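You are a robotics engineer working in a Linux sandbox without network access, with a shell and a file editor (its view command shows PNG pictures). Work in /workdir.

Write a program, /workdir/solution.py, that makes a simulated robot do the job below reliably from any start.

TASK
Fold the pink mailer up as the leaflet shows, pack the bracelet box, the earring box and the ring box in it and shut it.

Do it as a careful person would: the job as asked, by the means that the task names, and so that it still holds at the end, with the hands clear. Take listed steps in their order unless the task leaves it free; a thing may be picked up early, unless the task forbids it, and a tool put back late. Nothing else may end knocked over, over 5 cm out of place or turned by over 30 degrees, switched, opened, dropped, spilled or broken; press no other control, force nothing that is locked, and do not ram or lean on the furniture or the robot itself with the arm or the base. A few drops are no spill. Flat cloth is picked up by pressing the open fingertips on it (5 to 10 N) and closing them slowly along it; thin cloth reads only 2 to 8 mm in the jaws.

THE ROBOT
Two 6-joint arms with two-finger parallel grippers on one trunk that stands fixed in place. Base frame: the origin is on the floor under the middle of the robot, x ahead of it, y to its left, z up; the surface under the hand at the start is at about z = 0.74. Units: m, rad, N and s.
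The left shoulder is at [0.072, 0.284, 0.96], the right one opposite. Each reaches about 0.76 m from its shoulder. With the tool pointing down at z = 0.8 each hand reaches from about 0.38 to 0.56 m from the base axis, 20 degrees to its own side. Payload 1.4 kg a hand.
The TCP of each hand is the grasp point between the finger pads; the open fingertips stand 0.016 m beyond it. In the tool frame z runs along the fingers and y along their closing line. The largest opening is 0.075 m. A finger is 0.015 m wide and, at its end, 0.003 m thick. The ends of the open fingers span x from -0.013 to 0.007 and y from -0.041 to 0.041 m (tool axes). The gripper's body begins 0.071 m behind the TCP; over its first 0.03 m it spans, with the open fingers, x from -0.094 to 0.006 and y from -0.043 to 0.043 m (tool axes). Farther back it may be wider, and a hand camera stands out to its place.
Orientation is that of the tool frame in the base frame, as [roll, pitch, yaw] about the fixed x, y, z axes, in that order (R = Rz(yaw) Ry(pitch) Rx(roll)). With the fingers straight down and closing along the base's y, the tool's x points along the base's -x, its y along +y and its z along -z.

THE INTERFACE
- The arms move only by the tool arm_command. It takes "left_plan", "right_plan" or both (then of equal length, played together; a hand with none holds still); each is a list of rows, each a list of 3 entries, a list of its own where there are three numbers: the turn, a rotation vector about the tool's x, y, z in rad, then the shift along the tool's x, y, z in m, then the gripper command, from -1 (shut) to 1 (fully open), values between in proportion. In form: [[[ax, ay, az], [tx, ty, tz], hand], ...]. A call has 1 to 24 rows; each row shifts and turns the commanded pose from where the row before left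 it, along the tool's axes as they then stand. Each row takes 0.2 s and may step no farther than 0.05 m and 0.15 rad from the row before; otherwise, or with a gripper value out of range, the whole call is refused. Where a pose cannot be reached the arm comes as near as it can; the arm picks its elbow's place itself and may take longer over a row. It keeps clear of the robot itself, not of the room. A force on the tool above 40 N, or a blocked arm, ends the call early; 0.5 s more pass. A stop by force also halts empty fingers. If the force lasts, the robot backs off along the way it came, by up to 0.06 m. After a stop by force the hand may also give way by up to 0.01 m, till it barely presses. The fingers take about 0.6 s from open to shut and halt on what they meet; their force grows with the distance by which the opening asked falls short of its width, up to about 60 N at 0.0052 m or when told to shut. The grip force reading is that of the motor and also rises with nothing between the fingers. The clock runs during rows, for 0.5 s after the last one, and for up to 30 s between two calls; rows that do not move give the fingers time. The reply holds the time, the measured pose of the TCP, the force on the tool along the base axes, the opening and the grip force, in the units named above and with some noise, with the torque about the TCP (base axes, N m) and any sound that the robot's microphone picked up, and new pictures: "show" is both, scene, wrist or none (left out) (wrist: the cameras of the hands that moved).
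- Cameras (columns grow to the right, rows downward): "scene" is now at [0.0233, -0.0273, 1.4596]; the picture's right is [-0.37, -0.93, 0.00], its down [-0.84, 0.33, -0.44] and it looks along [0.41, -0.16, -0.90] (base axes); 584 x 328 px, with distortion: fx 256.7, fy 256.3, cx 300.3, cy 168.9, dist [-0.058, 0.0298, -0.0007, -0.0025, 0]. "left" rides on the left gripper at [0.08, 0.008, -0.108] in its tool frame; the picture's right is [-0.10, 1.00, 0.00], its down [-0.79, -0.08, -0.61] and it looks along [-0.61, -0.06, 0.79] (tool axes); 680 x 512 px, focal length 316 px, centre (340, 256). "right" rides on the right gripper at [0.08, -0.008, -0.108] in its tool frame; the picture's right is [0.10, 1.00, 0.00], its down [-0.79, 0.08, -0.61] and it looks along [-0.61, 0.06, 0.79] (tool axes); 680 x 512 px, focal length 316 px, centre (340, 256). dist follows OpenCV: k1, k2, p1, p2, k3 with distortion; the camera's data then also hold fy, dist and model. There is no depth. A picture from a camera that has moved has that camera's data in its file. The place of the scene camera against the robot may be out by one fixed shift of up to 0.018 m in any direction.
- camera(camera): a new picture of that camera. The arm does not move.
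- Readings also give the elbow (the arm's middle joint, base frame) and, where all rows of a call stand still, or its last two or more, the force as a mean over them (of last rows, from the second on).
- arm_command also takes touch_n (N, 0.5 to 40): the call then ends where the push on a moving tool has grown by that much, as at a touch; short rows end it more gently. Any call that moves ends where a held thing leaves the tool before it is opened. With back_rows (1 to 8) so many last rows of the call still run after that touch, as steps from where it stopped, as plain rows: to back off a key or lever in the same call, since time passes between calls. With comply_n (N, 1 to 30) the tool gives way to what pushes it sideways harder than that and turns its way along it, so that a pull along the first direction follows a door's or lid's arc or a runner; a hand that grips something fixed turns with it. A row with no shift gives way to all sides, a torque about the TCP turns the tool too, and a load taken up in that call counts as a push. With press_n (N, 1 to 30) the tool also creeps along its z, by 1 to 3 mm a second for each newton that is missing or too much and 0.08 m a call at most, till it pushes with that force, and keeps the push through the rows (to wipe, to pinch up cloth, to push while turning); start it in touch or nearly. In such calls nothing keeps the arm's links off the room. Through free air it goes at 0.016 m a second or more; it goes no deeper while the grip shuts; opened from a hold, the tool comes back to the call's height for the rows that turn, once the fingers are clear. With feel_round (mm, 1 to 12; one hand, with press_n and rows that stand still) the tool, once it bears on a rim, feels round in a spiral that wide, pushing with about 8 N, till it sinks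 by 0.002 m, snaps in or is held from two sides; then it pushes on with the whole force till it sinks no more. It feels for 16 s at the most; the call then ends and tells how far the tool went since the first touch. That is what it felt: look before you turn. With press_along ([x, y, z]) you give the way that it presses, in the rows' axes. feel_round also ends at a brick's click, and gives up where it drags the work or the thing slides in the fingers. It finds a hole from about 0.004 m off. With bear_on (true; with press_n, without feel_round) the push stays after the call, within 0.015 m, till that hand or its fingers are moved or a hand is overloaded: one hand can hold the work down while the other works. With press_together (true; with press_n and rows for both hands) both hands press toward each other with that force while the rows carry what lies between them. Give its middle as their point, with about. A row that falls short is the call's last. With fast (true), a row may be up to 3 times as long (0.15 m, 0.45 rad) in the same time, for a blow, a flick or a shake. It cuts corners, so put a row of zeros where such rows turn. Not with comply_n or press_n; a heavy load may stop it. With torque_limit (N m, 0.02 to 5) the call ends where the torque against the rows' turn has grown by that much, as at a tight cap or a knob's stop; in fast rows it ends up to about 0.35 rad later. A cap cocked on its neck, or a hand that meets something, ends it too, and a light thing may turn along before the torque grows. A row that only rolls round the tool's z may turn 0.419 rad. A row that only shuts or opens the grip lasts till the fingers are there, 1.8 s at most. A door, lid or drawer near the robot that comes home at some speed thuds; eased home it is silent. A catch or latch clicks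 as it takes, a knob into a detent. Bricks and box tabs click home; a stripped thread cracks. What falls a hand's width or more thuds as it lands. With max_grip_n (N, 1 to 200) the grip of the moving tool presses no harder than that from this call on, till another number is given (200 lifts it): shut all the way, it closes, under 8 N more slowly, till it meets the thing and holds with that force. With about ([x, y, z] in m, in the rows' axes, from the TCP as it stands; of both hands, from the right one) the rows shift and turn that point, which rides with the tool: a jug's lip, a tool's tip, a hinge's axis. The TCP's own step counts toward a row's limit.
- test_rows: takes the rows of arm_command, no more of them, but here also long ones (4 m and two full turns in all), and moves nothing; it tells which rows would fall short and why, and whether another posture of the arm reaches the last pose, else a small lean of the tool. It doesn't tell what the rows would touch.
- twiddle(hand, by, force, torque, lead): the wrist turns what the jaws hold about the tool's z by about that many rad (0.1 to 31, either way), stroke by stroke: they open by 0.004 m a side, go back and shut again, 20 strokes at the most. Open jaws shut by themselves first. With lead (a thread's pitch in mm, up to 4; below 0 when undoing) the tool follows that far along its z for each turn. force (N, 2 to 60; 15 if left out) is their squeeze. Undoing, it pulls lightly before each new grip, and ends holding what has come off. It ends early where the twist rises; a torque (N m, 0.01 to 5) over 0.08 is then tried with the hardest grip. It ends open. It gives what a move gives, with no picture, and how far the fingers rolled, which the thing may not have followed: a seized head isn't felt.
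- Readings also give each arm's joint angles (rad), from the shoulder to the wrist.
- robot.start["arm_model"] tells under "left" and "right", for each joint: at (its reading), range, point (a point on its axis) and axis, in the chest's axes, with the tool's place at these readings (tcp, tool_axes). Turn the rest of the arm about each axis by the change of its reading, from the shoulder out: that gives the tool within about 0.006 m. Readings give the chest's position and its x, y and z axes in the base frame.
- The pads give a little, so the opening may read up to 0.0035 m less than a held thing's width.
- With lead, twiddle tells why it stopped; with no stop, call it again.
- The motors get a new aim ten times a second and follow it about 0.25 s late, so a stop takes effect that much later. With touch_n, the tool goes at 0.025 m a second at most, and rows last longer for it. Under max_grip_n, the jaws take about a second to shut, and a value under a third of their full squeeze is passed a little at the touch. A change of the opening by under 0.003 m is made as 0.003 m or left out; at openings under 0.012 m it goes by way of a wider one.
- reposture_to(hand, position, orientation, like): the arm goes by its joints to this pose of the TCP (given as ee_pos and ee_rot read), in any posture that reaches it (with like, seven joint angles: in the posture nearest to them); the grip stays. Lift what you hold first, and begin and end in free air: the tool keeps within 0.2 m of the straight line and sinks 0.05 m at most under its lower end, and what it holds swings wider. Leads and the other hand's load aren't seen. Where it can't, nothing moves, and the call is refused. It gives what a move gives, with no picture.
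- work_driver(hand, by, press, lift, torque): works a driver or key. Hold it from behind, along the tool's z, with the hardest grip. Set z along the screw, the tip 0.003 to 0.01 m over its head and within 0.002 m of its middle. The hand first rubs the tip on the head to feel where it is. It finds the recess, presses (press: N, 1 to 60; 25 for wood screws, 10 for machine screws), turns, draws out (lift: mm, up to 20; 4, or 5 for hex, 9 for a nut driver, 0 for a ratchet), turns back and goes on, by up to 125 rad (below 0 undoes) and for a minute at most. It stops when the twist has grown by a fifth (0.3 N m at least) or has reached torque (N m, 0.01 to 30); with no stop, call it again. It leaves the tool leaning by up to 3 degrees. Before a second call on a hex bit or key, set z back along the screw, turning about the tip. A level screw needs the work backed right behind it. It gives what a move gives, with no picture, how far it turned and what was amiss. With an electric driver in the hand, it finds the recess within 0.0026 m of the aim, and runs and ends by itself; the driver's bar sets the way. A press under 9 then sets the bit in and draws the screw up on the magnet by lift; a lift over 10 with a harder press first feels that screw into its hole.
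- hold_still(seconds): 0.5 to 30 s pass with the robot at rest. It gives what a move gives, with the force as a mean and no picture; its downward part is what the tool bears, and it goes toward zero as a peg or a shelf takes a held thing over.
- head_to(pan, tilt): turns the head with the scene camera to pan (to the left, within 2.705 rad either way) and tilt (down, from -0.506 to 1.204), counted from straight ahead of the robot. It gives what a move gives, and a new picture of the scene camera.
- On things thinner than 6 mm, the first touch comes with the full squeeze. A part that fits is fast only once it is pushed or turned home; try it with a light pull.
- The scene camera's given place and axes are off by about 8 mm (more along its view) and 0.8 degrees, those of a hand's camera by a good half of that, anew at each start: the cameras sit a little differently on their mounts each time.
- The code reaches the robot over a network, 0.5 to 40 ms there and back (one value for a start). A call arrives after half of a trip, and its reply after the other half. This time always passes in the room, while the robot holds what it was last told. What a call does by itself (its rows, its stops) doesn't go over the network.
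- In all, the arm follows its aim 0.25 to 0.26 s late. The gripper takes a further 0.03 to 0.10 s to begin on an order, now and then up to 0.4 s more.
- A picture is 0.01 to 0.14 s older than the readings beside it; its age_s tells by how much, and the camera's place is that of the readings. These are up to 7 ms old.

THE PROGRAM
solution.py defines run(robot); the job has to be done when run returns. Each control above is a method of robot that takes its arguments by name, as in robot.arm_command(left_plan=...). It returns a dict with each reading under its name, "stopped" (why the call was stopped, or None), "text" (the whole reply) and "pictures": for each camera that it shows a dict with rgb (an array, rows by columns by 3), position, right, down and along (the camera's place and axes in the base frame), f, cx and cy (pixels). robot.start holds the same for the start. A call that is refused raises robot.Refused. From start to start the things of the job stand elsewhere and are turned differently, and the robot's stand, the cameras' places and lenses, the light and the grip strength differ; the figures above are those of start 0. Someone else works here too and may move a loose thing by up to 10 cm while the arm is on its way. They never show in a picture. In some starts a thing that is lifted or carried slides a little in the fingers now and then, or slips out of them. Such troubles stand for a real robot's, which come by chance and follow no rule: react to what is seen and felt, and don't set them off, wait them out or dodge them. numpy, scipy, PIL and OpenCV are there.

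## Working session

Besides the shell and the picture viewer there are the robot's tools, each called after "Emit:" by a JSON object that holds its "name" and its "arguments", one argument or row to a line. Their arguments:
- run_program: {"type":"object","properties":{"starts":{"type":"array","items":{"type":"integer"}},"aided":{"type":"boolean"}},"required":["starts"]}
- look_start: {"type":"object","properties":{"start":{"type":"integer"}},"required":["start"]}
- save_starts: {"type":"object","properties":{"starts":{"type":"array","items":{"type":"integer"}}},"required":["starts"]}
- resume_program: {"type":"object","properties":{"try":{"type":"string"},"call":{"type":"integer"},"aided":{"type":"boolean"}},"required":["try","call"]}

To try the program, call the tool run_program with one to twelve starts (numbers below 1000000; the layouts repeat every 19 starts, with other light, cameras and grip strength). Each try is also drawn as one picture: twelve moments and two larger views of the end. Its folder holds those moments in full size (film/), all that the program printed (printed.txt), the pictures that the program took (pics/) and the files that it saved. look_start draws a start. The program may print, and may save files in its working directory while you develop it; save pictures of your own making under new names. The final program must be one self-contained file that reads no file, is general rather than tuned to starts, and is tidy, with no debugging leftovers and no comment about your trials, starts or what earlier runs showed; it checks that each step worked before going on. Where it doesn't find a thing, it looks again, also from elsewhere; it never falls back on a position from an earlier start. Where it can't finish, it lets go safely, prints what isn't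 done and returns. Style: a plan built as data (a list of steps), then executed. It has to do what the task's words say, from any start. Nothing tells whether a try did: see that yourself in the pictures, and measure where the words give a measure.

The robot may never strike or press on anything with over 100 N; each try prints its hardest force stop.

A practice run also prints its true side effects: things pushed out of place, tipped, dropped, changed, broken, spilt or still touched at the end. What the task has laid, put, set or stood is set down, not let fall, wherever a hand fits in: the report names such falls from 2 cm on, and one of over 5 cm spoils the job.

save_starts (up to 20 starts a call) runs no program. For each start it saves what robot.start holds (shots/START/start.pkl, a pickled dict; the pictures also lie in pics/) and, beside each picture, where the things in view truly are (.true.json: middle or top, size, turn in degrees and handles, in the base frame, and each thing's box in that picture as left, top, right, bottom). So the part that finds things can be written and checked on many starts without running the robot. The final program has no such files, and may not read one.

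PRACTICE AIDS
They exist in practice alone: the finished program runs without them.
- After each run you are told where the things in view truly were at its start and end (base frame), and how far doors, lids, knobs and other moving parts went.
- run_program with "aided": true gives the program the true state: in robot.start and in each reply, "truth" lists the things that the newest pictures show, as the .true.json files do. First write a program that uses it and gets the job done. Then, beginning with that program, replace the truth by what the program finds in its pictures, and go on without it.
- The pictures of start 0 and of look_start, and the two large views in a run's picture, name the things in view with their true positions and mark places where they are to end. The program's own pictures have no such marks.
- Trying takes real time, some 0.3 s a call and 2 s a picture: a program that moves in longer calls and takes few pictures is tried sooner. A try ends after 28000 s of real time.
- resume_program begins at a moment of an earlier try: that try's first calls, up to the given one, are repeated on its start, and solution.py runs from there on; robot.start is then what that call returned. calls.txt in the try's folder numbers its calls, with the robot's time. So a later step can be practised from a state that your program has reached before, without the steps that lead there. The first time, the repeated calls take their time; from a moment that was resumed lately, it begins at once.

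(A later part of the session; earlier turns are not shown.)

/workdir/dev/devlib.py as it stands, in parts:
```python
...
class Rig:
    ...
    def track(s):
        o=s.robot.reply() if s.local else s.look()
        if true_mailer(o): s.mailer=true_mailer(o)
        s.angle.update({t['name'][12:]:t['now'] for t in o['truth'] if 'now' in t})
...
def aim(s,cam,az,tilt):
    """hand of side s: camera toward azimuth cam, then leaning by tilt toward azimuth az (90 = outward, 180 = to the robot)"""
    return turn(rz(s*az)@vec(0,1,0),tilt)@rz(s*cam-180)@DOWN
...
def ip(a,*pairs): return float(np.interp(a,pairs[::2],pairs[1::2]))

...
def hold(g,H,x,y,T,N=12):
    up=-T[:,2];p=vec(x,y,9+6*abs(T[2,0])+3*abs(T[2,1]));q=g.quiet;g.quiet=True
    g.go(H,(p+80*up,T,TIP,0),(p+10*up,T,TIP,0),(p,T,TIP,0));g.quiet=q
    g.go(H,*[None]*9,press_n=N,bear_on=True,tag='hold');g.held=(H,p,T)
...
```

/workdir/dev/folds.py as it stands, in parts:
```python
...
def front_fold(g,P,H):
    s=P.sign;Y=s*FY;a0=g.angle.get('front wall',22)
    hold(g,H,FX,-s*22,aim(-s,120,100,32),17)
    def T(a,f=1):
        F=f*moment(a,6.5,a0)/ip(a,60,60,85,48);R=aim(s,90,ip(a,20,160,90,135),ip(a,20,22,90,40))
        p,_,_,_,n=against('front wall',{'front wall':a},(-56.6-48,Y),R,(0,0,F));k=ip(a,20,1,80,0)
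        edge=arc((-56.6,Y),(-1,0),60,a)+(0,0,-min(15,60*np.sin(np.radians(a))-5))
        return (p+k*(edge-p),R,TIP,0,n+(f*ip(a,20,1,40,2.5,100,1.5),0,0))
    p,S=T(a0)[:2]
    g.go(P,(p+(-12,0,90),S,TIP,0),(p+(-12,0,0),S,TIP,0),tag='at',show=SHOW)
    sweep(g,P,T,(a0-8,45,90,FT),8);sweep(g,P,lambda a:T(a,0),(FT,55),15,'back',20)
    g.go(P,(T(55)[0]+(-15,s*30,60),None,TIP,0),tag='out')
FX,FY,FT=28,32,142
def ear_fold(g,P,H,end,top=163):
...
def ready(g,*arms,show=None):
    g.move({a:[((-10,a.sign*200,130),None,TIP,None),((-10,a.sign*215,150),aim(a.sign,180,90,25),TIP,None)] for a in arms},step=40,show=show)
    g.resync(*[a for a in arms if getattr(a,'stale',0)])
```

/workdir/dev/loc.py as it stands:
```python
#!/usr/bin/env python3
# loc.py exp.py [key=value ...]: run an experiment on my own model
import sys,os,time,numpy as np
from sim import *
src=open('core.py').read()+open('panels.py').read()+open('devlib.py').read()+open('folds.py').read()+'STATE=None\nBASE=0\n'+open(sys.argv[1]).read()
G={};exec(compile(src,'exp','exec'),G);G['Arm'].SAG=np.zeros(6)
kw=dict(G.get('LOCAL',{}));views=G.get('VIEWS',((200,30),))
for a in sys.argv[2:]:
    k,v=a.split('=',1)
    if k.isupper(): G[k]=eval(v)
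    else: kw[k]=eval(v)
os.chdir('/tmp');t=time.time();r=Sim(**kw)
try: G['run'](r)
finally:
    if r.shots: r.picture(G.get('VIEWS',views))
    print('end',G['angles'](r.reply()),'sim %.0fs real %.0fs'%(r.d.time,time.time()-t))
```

```bash
cd /workdir/dev; python - <<'E'
s=open('folds.py').read()
s=s.replace("hold(g,H,FX,-s*22,aim(-s,120,100,32),17)","hold(g,H,FX,-s*HY,aim(-s,*HA),17)").replace("R=aim(s,90,ip(a,20,160,90,135),ip(a,20,22,90,40))","R=aim(s,PC,ip(a,20,160,90,135),ip(a,20,22,90,40))").replace("FX,FY,FT=28,32,142","FX,FY,FT,HY,HA,PC=12,32,142,22,(120,100,32),90")
open('folds.py','w').write(s)
E
cat > l8.py <<'E'
LOCAL=dict(mailer=(400,0,0),rest={'right lid wing':18,'right inner wall':18,'left inner wall':18,'back wall':68,'lid':-13,'front wall':23});VIEWS=((250,15),)
def run(robot):
    g=Rig(robot);L,R=g.arms;g.track()
    g.quiet=True;ready(g,L,R);g.quiet=False
    front_fold(g,R,L)
E
f(){ echo "== $*"; ./loc.py l8.py "$@" | ./flt 260 | sed 's/Li=18 //; s/Ri=18 //; s/Rw=18 //' | grep -v "^ H" | cut -c1-200| sed -n '1,5p;$p'; }; f FX=12 & f "HA=(240,95,35)" HY=8 FY=25 FX=15 > /tmp/2; wait; cat /tmp/2
```

```text
== FX=12
3 hold l(13,22,7) e(1,0,-6) F(-7,7,17) b=66 f=23 lid=-15 M400,-0,740 0 t0 
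4 at r(-124,-32,10) e(-1,0,0) F(-1,-1,1) b=66 f=23 lid=-15 M401,-1,740 0 t0 
5 to45 r(-95,-31,33) e(2,1,2) F(-5,3,0) b=66 f=49 lid=-15 M401,-1,740 0 t0 Rm0~fw:5 Rm1~fw:2
6 to90 r(-53,-44,49) e(8,-12,-1) F(-2,1,-5) b=66 f=72 lid=-15 M419,-9,741 10 t1 Rm0~fw:6
7 to142 r(-9,-37,42) e(13,-5,8) F(-8,-3,11) b=66 f=124 lid=-15 M421,-10,740 11 t0 Rm0~fw:9
end b=66 f=63 lid=-15 M421,-10,740 11 t0 sim 19s real 4s
== HA=(240,95,35) HY=8 FY=25 FX=15
3 hold l(19,6,7) e(4,-2,-6) F(-5,6,13) Lbe=-4 b=39 f=23 lid=-15 M400,-3,740 -1 t0 Lbody~lbe:5 Lbody~llw:2 
4 at r(-125,-25,10) e(-1,0,0) F(-1,-1,1) Lbe=-3 b=36 f=23 lid=-15 M400,-4,740 -1 t0 Lbody~lbe:2 Lbody~low:7 
5 to45 r(-97,-24,32) e(0,1,2) F(-6,2,1) Lbe=-3 b=36 f=48 lid=-15 M401,-4,740 -1 t0 Lbody~lbe:2 Lbody~low:7 Lcam~Rbody!:17 Rm1~fw:7
6 to90 r(-56,-30,50) e(6,-5,0) F(-4,3,-3) Lbe=-4 b=39 f=80 lid=-15 M411,-8,742 3 t2 Lbody~lbe:1 Lbody~low:10 Lcam~Rbody!:16 Lcam~Rm2!:27 Rm0~fw:6 Rm1~fw:6
7 to142 r(-19,-23,46) e(3,2,11) F(-31,-23,31) Lbe=-4 b=38 f=86 lid=-15 M442,-0,740 10 t0 Lbody~lbe:2 Lbody~low:26 Lcam~Rbody:39 Lcam~Rbody!:34 Lcam~Rm2!:33 Rm0~fw:7
end Lbe=-2 b=40 f=43 lid=-15 M442,-1,740 10 t0 sim 19s real 5s
```

```bash
cd /workdir; ls; ls dev runs; wc -l dev/*.py; cat dev/core.py
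```

```text
__pycache__
dev
pics
runs
shots
solution.py
start0
dev:
ana.py
arm1.py
arm2.py
arm3.py
arm4.py
ba.py
ba2.py
core.py
crop.py
devlib.py
dry.py
e1.py
e10.py
e11.py
e12.py
e13.py
e14.py
e15.py
e16.py
e17.py
e18.py
e19.py
e2.py
e3.py
e4.py
e5.py
e6.py
e7.py
e8.py
e9.py
flt
folds.py
g1.py
g2.py
g3.py
geo.py
geo1.py
handpic.py
keep.py
kin.py
l1.py
l2.py
l3.py
l4.py
l5.py
l6.py
l7.py
l8.py
lib0.py
loc.py
mk.py
mk.sh
mont.py
panels.py
rect.py
sim.py
stiff.py
tip1.py
tops.py
tr.py
vis0.py

runs:
002_start13
003_start14
004_start13
005_start13
006_start13
007_start6
007_start7
007_start9
008_start13
009_start13
010_start13
011_start13
012_start13
013_start13
014_start13
015_start13
016_start13
017_start13
018_start13
019_start13
020_start13
021_start13
022_start13
023_start13
024_start13
025_start13
026_start13
027_start13
028_start13
029_start13
030_start13
030_start5
031_start13
032_start13
033_start13
034_start13
035_start13
036_start13
037_start13
    17 dev/ana.py
    14 dev/arm1.py
    29 dev/arm2.py
    10 dev/arm3.py
    28 dev/arm4.py
    22 dev/ba.py
    59 dev/ba2.py
   290 dev/core.py
    17 dev/crop.py
   208 dev/devlib.py
    39 dev/dry.py
    16 dev/e1.py
    12 dev/e10.py
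    18 dev/e11.py
    20 dev/e12.py
     7 dev/e13.py
    19 dev/e14.py
     9 dev/e15.py
    13 dev/e16.py
    25 dev/e17.py
    13 dev/e18.py
     9 dev/e19.py
    15 dev/e2.py
    13 dev/e3.py
    13 dev/e4.py
    14 dev/e5.py
     8 dev/e6.py
    17 dev/e7.py
    20 dev/e8.py
    13 dev/e9.py
    90 dev/folds.py
    11 dev/g1.py
    15 dev/g2.py
    11 dev/g3.py
    60 dev/geo.py
    24 dev/geo1.py
    21 dev/handpic.py
    24 dev/keep.py
    48 dev/kin.py
     3 dev/l1.py
    23 dev/l2.py
     4 dev/l3.py
     4 dev/l4.py
     5 dev/l5.py
     4 dev/l6.py
     6 dev/l7.py
     5 dev/l8.py
    62 dev/lib0.py
    16 dev/loc.py
    13 dev/mk.py
    16 dev/mont.py
    39 dev/panels.py
    19 dev/rect.py
   150 dev/sim.py
    21 dev/stiff.py
    21 dev/tip1.py
    14 dev/tops.py
     9 dev/tr.py
    89 dev/vis0.py
  1834 total
import cv2
import numpy as np
from scipy.ndimage import map_coordinates
from scipy.optimize import least_squares
from scipy.spatial.transform import Rotation

TABLE = 740.0
CARD = 3.0
DOWN = np.diag([-1.0, 1.0, -1.0])
UP = np.array([0.0, 0.0, 1.0])
JOINTS = [0, 1, 3, 4, 5, 6]


class Trouble(Exception):
    """A step could not be finished."""


# ---------------------------------------------------------------- geometry

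def vec(*values):
    return np.array(values, float)


def unit(v):
    return v / (np.linalg.norm(v, axis=-1, keepdims=True) + 1e-12)


def turn(axis, degrees):
    """Rotation matrix about a unit axis."""
    x, y, z = axis
    k = np.array([[0, -z, y], [z, 0, -x], [-y, x, 0]], float)
    a = np.radians(degrees)
    return np.eye(3) + np.sin(a) * k + (1 - np.cos(a)) * k @ k


def rx(degrees):
    return turn((1, 0, 0), degrees)


def ry(degrees):
    return turn((0, 1, 0), degrees)


def rz(degrees):
    return turn((0, 0, 1), degrees)


def exp_rot(v):
    """Rotation matrix of a rotation vector in degrees."""
    size = np.linalg.norm(v)
    return turn(v / size, size) if size > 1e-9 else np.eye(3)


def log_rot(rot):
    """Rotation vector, in degrees, of a rotation matrix."""
    return np.degrees(Rotation.from_matrix(rot).as_rotvec())


class Pose:
    """A rigid frame: its origin and its axes."""

    def __init__(self, at, rot):
        self.at, self.rot = np.array(at, float), rot

    def __matmul__(self, other):
        if isinstance(other, Pose):
            return Pose(self.at + self.rot @ other.at, self.rot @ other.rot)
        return np.asarray(other, float) @ self.rot.T + self.at

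    def inverse(self):
        return Pose(-self.rot.T @ self.at, self.rot.T)

    def shifted(self, by):
        return Pose(self.at + by, self.rot)

    def nudged(self, change):
        return Pose(self.at + change[:3], exp_rot(change[3:6]) @ self.rot)

    def change_to(self, other):
        return np.r_[other.at - self.at, log_rot(other.rot @ self.rot.T)]


def on_table(x, y, yaw):
    return Pose((x, y, TABLE), rz(yaw))


# ---------------------------------------------------------------- pictures

class View:
    """One picture, with the camera's place and what the pixels look like."""

    def __init__(self, picture):
        axes = np.c_[picture['right'], picture['down'], picture['along']]
        self.given = Pose(1000 * np.array(picture['position']), Rotation.from_matrix(axes).as_matrix())
        self.pose = self.given
        self.focal = vec(picture['f'], picture.get('fy', picture['f']))
        self.centre = vec(picture['cx'], picture['cy']) - 0.5
        self.dist = np.array(picture.get('dist', np.zeros(5)), float)
        self.rgb = cv2.GaussianBlur(np.asarray(picture['rgb'], np.float32), (0, 0), 0.6)
        logs = np.log(self.rgb + 6)
        self.pink = logs[..., 0] + logs[..., 2] - 2 * logs[..., 1]
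        self.light = self.rgb.mean(2)

    def project(self, points, pose=None):
        pose = pose or self.pose
        c = (points - pose.at) @ pose.rot
        x, y = (c[:, :2] / np.maximum(c[:, 2:], 1.0)).T
        k1, k2, p1, p2, k3 = self.dist
        r = np.minimum(x * x + y * y, 3.0)
        s = 1 + k1 * r + k2 * r ** 2 + k3 * r ** 3
        return self.centre + self.focal * np.c_[x * s + 2 * p1 * x * y + p2 * (r + 2 * x * x),
                                                y * s + 2 * p2 * x * y + p1 * (r + 2 * y * y)]


def sample(image, pixels):
    return map_coordinates(image, [pixels[..., 1], pixels[..., 0]], order=1, cval=np.nan)


# ---------------------------------------------------------------- the flat blank

OUTLINE = [[(-116.8, 12), (-116.8, 89)], [(-114.4, 95), (-112.5, 117.3), (-98.9, 141.5), (-62, 141.5)],
           [(-57.6, 144), (-57.6, 154)], [(-53.7, 156), (-50.7, 218.5)], [(-49, 218.8), (-41, 218.8)],
           [(-17, 218.8), (17, 218.8)], [(41, 218.8), (49, 218.8)], [(50.7, 218.5), (53.7, 156)],
           [(57.6, 154), (57.6, 144)], [(62, 141.5), (98.9, 141.5), (112.7, 117.3), (114.4, 95)],
           [(122.2, 94.4), (129.3, 105.7), (140.4, 116.5), (153.6, 126.1), (165.8, 133.2), (201.6, 133.3), (219.7, 82.5)],
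           [(230, 77), (261.3, 77), (270.6, 73.6), (277.1, 67.7), (281.1, 58.6), (281.1, 0)]]


def outline_points(step=4.0):
    points, normals = [], []
    for line in OUTLINE:
        for a, b in zip(np.array(line, float), np.array(line[1:], float)):
            count = max(1, int(np.linalg.norm(b - a) / step))
            dx, dy = unit(b - a)
            for s in (np.arange(count) + 0.5) / count:
                x, y = a + s * (b - a)
                points += [(x, y, CARD), (x, -y, CARD)]
                normals += [(-dy, dx, 0), (-dy, -dx, 0)]
    return np.array(points), np.array(normals)


def pink_edges(view, pixels, normals, reach):
    """Where pink ends along each normal, within reach pixels: (found, offsets)."""
    steps = np.arange(-reach - 8, reach + 9)
    spots = pixels[:, None] + steps[None, :, None] * normals[:, None]
    pink, light = sample(view.pink, spots), sample(view.light, spots)
    middle = np.arange(8, 9 + 2 * reach)

    def mean(values, first, last):
        return sum(values[:, middle + j] for j in range(first, last + 1)) / (last - first + 1)

    inside = mean(pink, -4, -2)
    fall = mean(pink, -2, -1) - mean(pink, 1, 2)
    likely = (inside > 0.2) & (inside - mean(pink, 5, 8) > 0.25) & (mean(light, 5, 8) > 0.6 * mean(light, -4, -2))
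    score = np.where(likely, fall, -1) - 0.002 * np.abs(steps[middle])
    best, rows = score.argmax(1), np.arange(len(pixels))
    found = (score[rows, best] > 0.08) & (best > 0) & (best < 2 * reach)
    a, b, c = (fall[rows, np.clip(best, 1, 2 * reach - 1) + j] for j in (-1, 0, 1))
    return found, best - reach + np.clip(np.nan_to_num(0.5 * (a - c) / (a - 2 * b + c - 1e-9)), -0.7, 0.7)


def camera_from_blank(view, guess, reaches=(40, 30, 20, 12, 6, 4, 3, 3)):
    """The camera's pose in the flat blank's frame and how well it is known, or None."""
    points, outward = outline_points()
    pose = guess
    for reach in reaches:
        pixels = view.project(points, pose)
        along = view.project(points + np.cross(outward, UP), pose) - pixels
        normals = unit(np.c_[along[:, 1], -along[:, 0]])
        normals *= np.sign(((view.project(points + outward, pose) - pixels) * normals).sum(1))[:, None]
        found, offsets = pink_edges(view, pixels, normals, reach)
        if found.sum() < 40:
            return None
        seen, normals = (pixels + offsets[:, None] * normals)[found], normals[found]

        def misfit(change):
            gaps = ((view.project(points[found], pose.nudged(change)) - seen) * normals).sum(1)
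            return np.r_[gaps, reach * change * np.repeat([0.02, 0.035], 3)]

        fit = least_squares(misfit, np.zeros(6), loss='cauchy', f_scale=max(0.5, reach / 5),
                            x_scale=np.repeat([3, 0.6], 3), max_nfev=15)
        pose = pose.nudged(fit.x)
    if np.median(np.abs(fit.fun[:-6])) > 0.45:
        return None
    return pose, np.linalg.inv(fit.jac.T @ fit.jac)


def find_fingertips(view, expected):
    """The pixels of the two fingertips, which are dark and point up the picture."""
    tips = []
    for u, v in expected.astype(int) - 30:
        patch = cv2.resize(view.light[v:v + 60, u:u + 60], None, fx=4, fy=4, interpolation=cv2.INTER_CUBIC)
        level = np.percentile(patch, (3, 65)).mean()
        _, labels, stats, _ = cv2.connectedComponentsWithStats((patch < level).astype(np.uint8))
        rows, columns = np.nonzero(labels == 1 + stats[1:, 4].argmax())
        tips.append((u + (columns[rows < rows.min() + 10].mean() + 0.5) / 4 - 0.5, v + rows.min() / 4 - 0.5))
    return np.array(tips)


# ---------------------------------------------------------------- the arms

class Arm:
    """One arm: its kinematics, the errors of its readings, and the pose it was last told."""

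    MASSES = vec(0, 1.2, 1.0, 0.45, 0.4, 0.7)
    SAG = vec(0, 0.04, 0.11, 0.53, 0.25, -0.6)
    SPREAD = vec(0.5, 0.7, 0.4, 4, 4, 4, 20, 20, 10, 4, 4, 5, 0.4, 0.4, 0.3)

    def __init__(self, side, start):
        model = start['arm_model'][side]
        chest = Pose(1000 * np.array(start['chest position']), np.array(start['chest axes'], float).T)
        self.side, self.sign = side, 1 if side == 'left' else -1
        self.zero = np.degrees(model['at'])[JOINTS]
        self.limits = np.degrees(model['range'])[JOINTS]
        self.points = chest @ (1000 * np.array(model['point'])[JOINTS])
        self.axes = unit(np.array(model['axis'])[JOINTS] @ chest.rot.T)
        tool_axes = Rotation.from_matrix(np.array(model['tool_axes']).T).as_matrix()
        self.tool = chest @ Pose(1000 * np.array(model['tcp']), tool_axes)
        self.errors = np.zeros(15)
        self.take(start)
        self.told, self.opening = self.read, 75.0
        self.mount = self.read.inverse() @ View(start['pictures'][side]).given

    def take(self, reply):
        rot = Rotation.from_euler('xyz', reply[self.side + '_ee_rot']).as_matrix()
        self.read = Pose(1000 * np.array(reply[self.side + '_ee_pos']), rot)
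        self.joints = np.degrees(reply[self.side + '_joint angles'])[JOINTS]
        self.width = 1000 * reply[self.side + '_width']
        self.force = np.array(reply[self.side + '_wrist_force'])

    def chain(self, joints):
        """The tool's pose by the book, with each joint's point and axis."""
        frame, points, axes = Pose((0, 0, 0), np.eye(3)), [], []
        for point, axis, angle in zip(self.points, self.axes, joints - self.zero):
            points.append(frame @ point)
            axes.append(frame.rot @ axis)
            rot = turn(axis, angle)
            frame = frame @ Pose(point - rot @ point, rot)
        return frame @ self.tool, np.array(points), np.array(axes)

    def corrected(self, read, joints, errors=None):
        """Where the tool truly is when it reads so."""
        errors = self.errors if errors is None else errors
        book, points, axes = self.chain(joints)
        centres = np.r_[(points[:4] + points[1:5]) / 2, [points[5], book @ (-40, 0, -100)]]
        weights = np.cumsum(self.MASSES[::-1])[::-1]
        moments = np.cumsum((self.MASSES[:, None] * centres)[::-1], 0)[::-1] - weights[:, None] * points
        torques = -9.81e-3 * (moments[:, 1] * axes[:, 0] - moments[:, 0] * axes[:, 1])
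        bent = self.chain(joints + errors[:6] + self.SAG * torques)[0]
        return Pose(read.at + bent.at - book.at + errors[6:9], bent.rot @ book.rot.T @ read.rot)

    def camera(self, tool, errors=None):
        errors = self.errors if errors is None else errors
        return tool @ self.mount.nudged(errors[9:])

    @property
    def pose(self):
        return self.corrected(self.read, self.joints)

    def solve(self, goal, joints):
        """Joint readings that truly put the tool at goal, and the distance left."""
        for _ in range(40):
            book, points, axes = self.chain(joints)
            gap = self.corrected(book, joints).change_to(goal) * (1, 1, 1, 3, 3, 3)
            if np.linalg.norm(gap) < 0.05:
                break
            slope = np.r_[np.radians(np.cross(axes, book.at - points)).T, 3 * axes.T]
            step = slope.T @ np.linalg.solve(slope @ slope.T + 0.01 * np.eye(6), gap)
            joints = np.clip(joints + step * min(1, 20 / np.abs(step).max()), *self.limits.T)
        return joints, np.linalg.norm(gap)

    def calibrate(self, sights, blank):
        """Fit the reading errors to sights of the flat blank and of the fingertips."""
        def misfit(errors):
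            gaps = [errors / self.SPREAD]
            for view, read, joints, width, seen, spread, tips in sights:
                tool = self.corrected(read, joints, errors)
                gap = seen.change_to(blank.inverse() @ self.camera(tool, errors))
                gaps.append(np.linalg.solve(np.linalg.cholesky(spread + np.diag([0.8] * 3 + [0.03] * 3)), gap))
                gaps.append(1.5 * (view.project(fingertips(width), self.mount.nudged(errors[9:])) - tips).ravel())
            return np.concatenate(gaps)

        fit = least_squares(misfit, self.errors, loss='soft_l1', f_scale=2.0, x_scale=self.SPREAD, max_nfev=20)
        self.errors = fit.x
        return np.sqrt(np.mean(fit.fun ** 2))


def fingertips(width):
    """The corners of the two fingertips that the hand's camera sees, in the tool frame."""
    return np.array([(6.1, side * (width / 2 + 1.65), 15.5) for side in (1, -1)])
```

```bash
cd /workdir/dev; cat devlib.py; cat panels.py
```

```text
# ================= development harness
import pickle, base64, sys, time
np.set_printoptions(precision=1,suppress=True,linewidth=200)
LOG=[]
STD=('time_s','_ee_','_wrist_force','_torque','_width','_grip_force','_joint angles','_elbow','chest','head pan','joints allow','still pressing','stops so far','mean force')
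def extra(o): return ' | '.join(l[:130] for l in o['text'].split('\n') if not any(s in l.split(':')[0] for s in STD))
SHORT={'left':'L','right':'R','front':'f','back':'b','ear':'e','wall':'','outer':'o','inner':'i','top':'t','lid':'lid','wing':'w','tuck':'tuck','flap':''}
def angles(o):
    T=o.get('truth',[])
    return ' '.join(sorted('%s=%.0f'%(''.join(SHORT[w] for w in t['name'].split()[2:]).replace('lidw','w'),t['now']) for t in T if 'now' in t and abs(t['now'])>1.5))+''.join(' M%.0f,%.0f,%.0f %.0f t%.0f'%(*(1e3*np.array(t['centre'])),t['yaw']+90,t['tilt']) for t in T if t['name']=='pink mailer')
KP={'left inner wall':(0,191.1),'right inner wall':(0,-191.1),'left wall top':(0,157.8),'right wall top':(0,-157.8),'left front ear':(-85.6,114.9),'right front ear':(-85.6,-114.9),'left back ear':(85.6,114.9),'right back ear':(85.6,-114.9),'front wall':(-86.5,0),'back wall':(87.3,0),'left outer wall':(0,124),'right outer wall':(0,-124)}
def true_mailer(o):
    d={t['name']:t for t in o['truth']}
    if 'pink mailer' not in d: return None
    m=d['pink mailer'];A=[0];B=[complex(*m['centre'][:2])*1e3]
    for k,v in {'left outer wall':93.3j,'right outer wall':-93.3j,'front wall':-56.6,'back wall':56.6}.items():
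        if 'pink mailer '+k in d: A.append(v);B.append(complex(*d['pink mailer '+k]['pivot'][:2])*1e3)
    a=np.array(A,complex);b=np.array(B);r=((b-b.mean())*(a-a.mean()).conj()).sum()+2e4*np.exp(1j*np.radians(m['yaw']+90));r/=abs(r);c=b.mean()-r*a.mean()
    return on_table(c.real,c.imag,np.degrees(np.angle(r)))
class Rig:
    def __init__(s,robot):
        s.robot=robot; s.mailer=on_table(0,0,0); s.quiet=False; s.tips={}; s.aims={}; s.angle={}
        s.L,s.R=s.arms=[Arm(k,robot.start) for k in('left','right')] if STATE is None else pickle.loads(base64.b64decode(STATE))[0]
        s.local=robot.start.get('local')
        if s.local: s.mailer=true_mailer(robot.start)
        if STATE is not None:
            s.mailer=pickle.loads(base64.b64decode(STATE))[1]
            for a in s.arms: a.take(robot.start)
    def call(s,name,after=None,**kw):
        o=getattr(s.robot,name)(**kw)
        if 'left_ee_pos' in o:
            for a in s.arms: a.take(o)
        if after: after(o)
        s.angle.update({t['name'][12:]:t['now'] for t in o.get('truth',[]) if 'now' in t and o.get('pictures')})
        d={k:v for k,v in o.items() if k not in('pictures','arm_model')}
        d['cams']={c:{a:b for a,b in p.items() if a!='rgb'} for c,p in o.get('pictures',{}).items()}
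        LOG.append(d); s.save(); return o
    def save(s):
        if s.local: return
        LOG[-1]['state']=[{k:(dict(at=v.at,rot=v.rot) if isinstance(v,Pose) else v) for k,v in a.__dict__.items()} for a in s.arms],dict(at=s.mailer.at,rot=s.mailer.rot)
        pickle.dump(LOG,open('log.pkl','wb'))
    def poses(s,ways,step,twist):
        """way: list of (point in mailer frame, rot in mailer frame, tool point, opening, force)"""
        out={a:[] for a in ways};Q={a:a.joints for a in ways};OP={a:a.opening for a in ways}
        for a in ways: s.aims.setdefault(a,(a.corrected(a.told,a.joints),np.zeros(3)))
        for j in range(max(map(len,ways.values()))):
            seg={};n=1
            for arm,way in ways.items():
                w=way[j] if j<len(way) else None
                if w is None: continue
                cur,f0=s.aims[arm];p,rot,tp,o2=w[:4]; f=s.mailer.rot@np.array(w[4],float) if len(w)>4 else np.zeros(3); tp=np.array(tp,float); OP[arm]=OP[arm] if o2 is None else o2
                rot=cur.rot if rot is None else s.mailer.rot@rot
                p0=cur@tp; p=p0 if p is None else s.mailer@p; a=log_rot(rot@cur.rot.T);seg[arm]=cur,f0,f,tp,p0,p,a
                n=int(max(n,np.ceil((np.linalg.norm(p-p0)+np.radians(np.linalg.norm(a))*np.linalg.norm(tp))/step-1e-3),np.ceil(np.linalg.norm(a)/twist-1e-3),np.ceil(np.linalg.norm(f-f0)/6)))
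            for arm in ways:
                if arm not in seg: out[arm]+=[(out[arm][-1][0] if out[arm] else arm.told,OP[arm])]*n;continue
                cur,f0,f,tp,p0,p,a=seg[arm]
                for i in range(1,n+1):
                    R=exp_rot(a*i/n)@cur.rot; g=Pose(p0+(p-p0)*i/n-R@tp,R)
                    q,e=arm.solve(g,Q[arm]);Q[arm]=q
                    if e>1: print('   IK miss',arm.side,round(e),q)
                    _,P,A=arm.chain(q);dq=np.degrees(np.cross(A,(g@tp-P)/1e3)@(f0+(f-f0)*i/n)/KJ)
                    out[arm].append((arm.chain(q+dq)[0],OP[arm]))
                s.aims[arm]=g,f; s.tips[arm]=(tp,s.mailer.inverse()@p)
        return out
    def move(s,ways,step=30,twist=7,show=None,tag='',**kw):
        P=s.poses(ways,step,twist);n=len(next(iter(P.values())))
        for i in range(0,n,24):
            args=dict(kw)
            for a in P:
                rows=[]
                for pose,op in P[a][i:i+24]:
                    d=a.told.inverse()@pose; rows.append([np.radians(log_rot(d.rot)).tolist(),(d.at/1e3).tolist(),float(op/37.5-1)]); a.told,a.opening=pose,op
                args[a.side+'_plan']=rows
                if 'press_n' in kw: args['press_along']=(a.told.rot.T@-UP).tolist()
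            if show and i+24>=n: args['show']=show
            def after(o):
                for a in s.arms:
                    if o['stopped']: a.told=a.read; s.aims.pop(a,None); a.stale=True
            o=s.call('arm_command',after,**args); ex=extra(o)
            if not s.quiet and (i+24>=n or o['stopped']) or ex:
                line='%d %s'%(len(LOG)+BASE,tag)
                for a in P:
                    tp,goal=s.tips.get(a,(vec(0,0,16),0)); at=s.mailer.inverse()@(a.pose@tp)
                    I=lambda v:','.join('%d'%round(x) for x in v);line+=' %s(%s) e(%s) F(%s) w%.0f'%(a.side[0],I(at),I(at-goal),I(s.mailer.rot.T@a.force),a.width)
                print(line,angles(o) if 'show' in args or s.local else '',ex,s.local.contacts() if s.local else '')
            if o['stopped'] or 'out of reach' in ex:
                if 'out of reach' in ex and not s.local: raise Trouble('short')
                break
        return o
    def resync(s,*arms):
        for a in arms:
            a.told=a.read;a.stale=False;s.aims.pop(a,None);t=time.time()
            o=s.call('reposture_to',hand=a.side,position=(a.told.at/1e3).tolist(),orientation=Rotation.from_matrix(a.told.rot).as_euler('xyz').tolist(),like=np.insert(np.radians(a.joints),2,0).tolist())
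    def go(s,arm,*way,**kw): return s.move({arm:way},**kw)
    def track(s):
        o=s.robot.reply() if s.local else s.look()
        if true_mailer(o): s.mailer=true_mailer(o)
        s.angle.update({t['name'][12:]:t['now'] for t in o['truth'] if 'now' in t})
    def look(s,cam='scene',track=True):
        o=s.call('camera',camera=cam); print(len(LOG)+BASE,'look',angles(o))
        if track and 'dry' not in o and true_mailer(o): s.mailer=true_mailer(o); s.save()
        return o
    def calibrate(s):
        s.mailer=true_mailer(s.robot.start); s.quiet=True
        blank=s.mailer; c=blank@(40,0,0); s.mailer=on_table(min(c[0],380),c[1]/3,0)
        park=lambda a:((-120,a.sign*380,240),DOWN,TIP,75)
        s.move({a:[park(a)] for a in s.arms})
        for a in s.arms:
            g=a.sign;sights=[]
            for p,tilt,lean,roll in [((0,60,150),0,0,0),((20,120,110),40,-10,0),((-40,60,130),10,-25,-70),((-10,30,130),0,0,-30),((-20,60,120),25,-5,70),((-30,80,100),30,-30,10)]:
                o=s.go(a,(vec(*p)*(1,g,1),ry(lean)@rx(-g*tilt)@rz(g*roll)@DOWN,TIP,75),None,show='wrist')
                if 'dry' in o: continue
                v=View(o['pictures'][a.side]); f=camera_from_blank(v,blank.inverse()@a.camera(a.pose))
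                if f is None: print('no fit');continue
                sights.append((v,a.read,a.joints,a.width,*f,find_fingertips(v,v.project(fingertips(a.width),a.mount))))
                r=a.calibrate(sights,blank)
            print(a.side,'cal',len(sights) and round(r,2),a.errors)
            s.go(a,park(a))
        s.mailer=blank; s.quiet=False; s.save()
TIP=vec(0,0,16)
def finger(side,w,x=0): return vec(x,side*w/2,16)
def park(g,*arms): g.move({a:[(g.mailer.inverse()@vec(250,a.sign*380,960),g.mailer.rot.T@DOWN,TIP,75)] for a in arms},step=40)
def bye(g): g.robot.head_to(pan=2.5,tilt=0)
def press(g,spots,N,tag='press'):
    """spots: arm -> (point, rot, tool point, opening); lowers each till it bears N; gives the depths"""
    at=lambda d:{a:[(vec(*w[0])-d[a]*UP,*w[1:]),None,None] for a,w in spots.items()}
    q=g.quiet;g.quiet=True
    g.move(at({a:-6 for a in spots}),step=20);free={a:a.force[2] for a in spots};depth={a:N/3-1 for a in spots}
    for i in range(5):
        g.move(at(depth),step=4);F={a:a.force[2]-free[a] for a in spots}
        off=[a for a in spots if not N-2.5<F[a]<N+4]
        if not off: break
        for a in off: depth[a]+=np.clip((N-F[a])/3,-3,3)
    g.quiet=q;print(len(LOG)+BASE,tag,i,*['%s d%.1f F%.0f z%.1f'%(a.side[0],depth[a],F[a],(g.mailer.inverse()@(a.pose@spots[a][2]))[2]-spots[a][0][2]) for a in spots])
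    return depth
def tip_at(g,a,tp=TIP): return g.mailer.inverse()@(a.pose@tp)
STAGES,TWIST,PN=((14,8),(44,14)),4,17
def pinch(g,arm,c,u,T0,r,phi=42,a=5,grip=8,show=None,N=18,lean=-1.2):
    u=vec(*u,0);c=vec(*c,3)-a*u;B=int(np.sign(T0[:,1]@u));k=np.cross(u,UP)
    T=lambda phi: turn(k,phi)@T0
    w=min(75,r+a+6);A=lambda w: finger(-B,w);up=-T0[:,2];c=c+6*abs(T0[2,0])*UP;c0=c
    def say(tag):
        p,q=tip_at(g,arm,finger(-B,arm.width))-c0,tip_at(g,arm,finger(B,arm.width))-c0
        print('  ',len(LOG)+BASE,tag,'A %.1f z%.1f B %.1f z%.1f w-r %.1f F %.0f %.0f'%(p@u-a,p[2],q@u-a-r,q[2],arm.width-r,g.mailer.rot.T@arm.force@u,arm.force[2]),'tq %.2f'%(g.mailer.rot@k@LOG[-1].get(arm.side+'_torque',vec(0,0,0))),'grip %.0f'%LOG[-1][arm.side+'_grip_force'])
    g.go(arm,(c+40*up,T(lean),A(w),w),tag='above')
    c=c-UP*press(g,{arm:(c,T(lean),A(w),w)},N)[arm];say('press')
    if show: g.go(arm,None,show=show)
    g.go(arm,(c,None,A(w),0),tag='shut',max_grip_n=grip);g.go(arm,None,None,None);say('shut')
    ok=arm.width>r-1
    if ok:
        c=c+u*(w-r-a)/2;w=r+a
        for f,F in STAGES:
            g.go(arm,(c-f/20*UP,T(f),A(w),0),twist=TWIST,tag='roll',show=show,max_grip_n=F);say('roll %d %s'%(f,angles(LOG[-1]).split('M')[0] if show else ''))
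            if arm.width<r-6: phi=f;break
    else: phi=0
    g.go(arm,(c,None,A(w),75),None,None,(c+12*UP,None,A(w),75),(c+35*up,T(phi/3),A(w),75),(c+60*up,T(0),A(w),75),tag='off',max_grip_n=200)
def grasp_side(g,P,show=None):
    s=P.sign;n=P.side;i0=g.angle.get(n+' inner wall',16);R=aim(s,180,90,50);low=min(finger(1,30),finger(-1,30),key=lambda f:(R@f)[2])
    p=vec(0,arc((0,s*161),(0,s),57.8,i0)[1],7);at=unfold({n+' outer wall':2,n+' wall top':6,n+' inner wall':32})[n+' inner wall']@(0,s*200,1.5)
    g.go(P,(p+(0,s*25,50),R,low,30),(p+(0,s*12,0),R,low,30),tag='at')
    g.go(P,(p-(0,s*7,0),R,low,30),(at,R,TIP,30),step=8,tag='in')
    g.go(P,(at,R,TIP,0),None,max_grip_n=40,tag='grip',show=show);g.grasp=P,at,R,p,low
def carry(g,M1,show=None):
    P,at,R,p,low=g.grasp;M0=g.mailer;D=M0.change_to(M1);k=int(np.ceil(np.linalg.norm(D[:3])/15+np.linalg.norm(D[3:])/4))
    g.go(P,*[(q@at,q.rot@R,TIP,0) for q in(M0.inverse()@M0.nudged(D*i/k) for i in range(1,k+1))],tag='carry',show=show);g.mailer=M1
def release_side(g):
    P,at,R,p,low=g.grasp;s=P.sign
    g.go(P,(at,R,TIP,30),(p-(0,s*5,0),R,low,30),(p+(0,s*14,0),R,low,30),(p+(0,s*25,60),R,low,30),max_grip_n=200,step=12,tag='off')

def face(c,u,roll,r,th,w,down=0,pitch=0,off=0):
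    u=vec(*u,0);c=vec(*c,1.5-down);k=np.cross(u,UP);d=turn(k,th)@u
    return (c+r*d+off*np.cross(k,d),turn(k,th-90)@rz(roll)@ry(-pitch)@DOWN,TIP,w)
def now(o,name):
    return next((t['now'] for t in o.get('truth',[]) if t['name']=='pink mailer '+name),None)
KJ=vec(100,250,100,20,17,10)
def load(g,a):
    """force at the tool point from the joints' lag, mailer axes"""
    q=a.joints.copy()
    for _ in range(6):
        b,P,A=a.chain(q);q=q+np.linalg.solve(np.r_[np.radians(np.cross(A,b.at-P)).T,A.T],b.change_to(a.told))
    b,P,A=a.chain(a.joints);J=np.cross(A,(b@g.tips[a][0]-P)/1e3);tau=KJ*np.radians(q-a.joints);W=1/vec(1,2,1.5,.2,.15,.1)
    return g.mailer.rot.T@np.linalg.lstsq(J*W[:,None],tau*W,rcond=None)[0]
def aim(s,cam,az,tilt):
    """hand of side s: camera toward azimuth cam, then leaning by tilt toward azimuth az (90 = outward, 180 = to the robot)"""
    return turn(rz(s*az)@vec(0,1,0),tilt)@rz(s*cam-180)@DOWN
def arc(c,u,r,a,off=0):
    u=vec(*u,0);a=np.radians(a)
    return vec(*c,1.5)+r*(np.cos(a)*u+np.sin(a)*UP)+off*(np.sin(a)*u-np.cos(a)*UP)
def ip(a,*pairs): return float(np.interp(a,pairs[::2],pairs[1::2]))

def nrm(u,a,F,radial=0):
    """force along the panel's normal at fold angle a, plus some toward the crease"""
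    u=vec(*u,0);a=np.radians(a);return F*(np.cos(a)*UP-np.sin(a)*u)-radial*(np.cos(a)*u+np.sin(a)*UP)
def moment(a,k,rest=0): return k*max(0,a-max(rest,.565*a-7))

def against(name,angles,point,rot,force=(0,0,0),opening=0,finger_side=0):
    """a fingertip against the outer face of a panel, at a point of the flat blank"""
    P=unfold(angles)[name];n=rot.T@P.rot[:,2]
    tip=finger(finger_side,opening+3) if finger_side else TIP
    return (P@(*point,-6*abs(n[0])-(1.5 if finger_side else 3)*abs(n[1])),rot,tip,opening,P.rot@np.array(force,float))
def hold(g,H,x,y,T,N=12):
    up=-T[:,2];p=vec(x,y,9+6*abs(T[2,0])+3*abs(T[2,1]));q=g.quiet;g.quiet=True
    g.go(H,(p+80*up,T,TIP,0),(p+10*up,T,TIP,0),(p,T,TIP,0));g.quiet=q
    g.go(H,*[None]*9,press_n=N,bear_on=True,tag='hold');g.held=(H,p,T)
def unhold(g):
    H,p,T=g.held;g.held=None;q=g.quiet;g.quiet=True;g.go(H,(p+18*UP,T,TIP,0),(p+15*UP-35*T[:,2],T,TIP,0));g.resync(H);g.quiet=q
# ---------------------------------------------------------------- the mailer's panels
# name: (parent, a point of its crease, the way it points when flat, outline when flat)
def sheet(x0, x1, y0, y1):
    return [(x0, y0), (x1, y0), (x1, y1), (x0, y1)]


def mailer_panels():
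    ear = [(59.3, 89.8), (114.7, 89.8), (112.7, 117), (99, 141.5), (62, 141.5), (59.3, 138.5)]
    wing = [(120, 81.7), (219.7, 81.7), (201.6, 133.3), (165.8, 133.2), (153.6, 126.1), (140.4, 116.5),
            (129.3, 105.7), (122.2, 94.4)]
    tuck = [(227.4, 77), (261.3, 77), (270.6, 73.6), (277.1, 67.7), (281.1, 58.6)]
    panels = {'base': (None, (0, 0), (1, 0), sheet(-56.6, 56.6, -93.3, 93.3)),
              'front wall': ('base', (-56.6, 0), (-1, 0), sheet(-116.8, -56.6, -89.8, 89.8)),
              'back wall': ('base', (56.6, 0), (1, 0), sheet(56.6, 117.5, -89.8, 89.8)),
              'lid': ('back wall', (117.5, 0), (1, 0), sheet(117.5, 227.4, -81.7, 81.7)),
              'tuck flap': ('lid', (227.4, 0), (1, 0), tuck + [(x, -y) for x, y in tuck[::-1]])}
    for side, s in (('left', 1), ('right', -1)):
        for name, parent, crease, outline in (
                ('front ear', 'front wall', (-87, 89.8), [(-x, y) for x, y in ear]),
                ('back ear', 'back wall', (87, 89.8), ear),
                ('lid wing', 'lid', (170, 81.7), wing),
                ('outer wall', 'base', (0, 93.3), sheet(-57.4, 57.4, 93.3, 154.3)),
                ('wall top', side + ' outer wall', (0, 154.3), sheet(-53.7, 53.7, 154.3, 161)),
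                ('inner wall', side + ' wall top', (0, 161), [(-53.7, 161), (53.7, 161), (50.7, 218.8), (-50.7, 218.8)])):
            panels[side + ' ' + name] = (parent, (crease[0], s * crease[1]), (0, s), [(x, s * y) for x, y in outline])
    return {name: (parent, vec(*crease, CARD / 2), vec(*way, 0), np.array(outline, float))
            for name, (parent, crease, way, outline) in panels.items()}


PANELS = mailer_panels()


def unfold(angles):
    """Each panel's pose in the mailer's frame, for these crease angles."""
    poses = {}
    for name, (parent, crease, way, _) in PANELS.items():
        rot = turn(np.cross(way, UP), angles.get(name, 0.0))
        poses[name] = poses[parent] @ Pose(crease - rot @ crease, rot) if parent else Pose((0, 0, 0), np.eye(3))
    return poses
```

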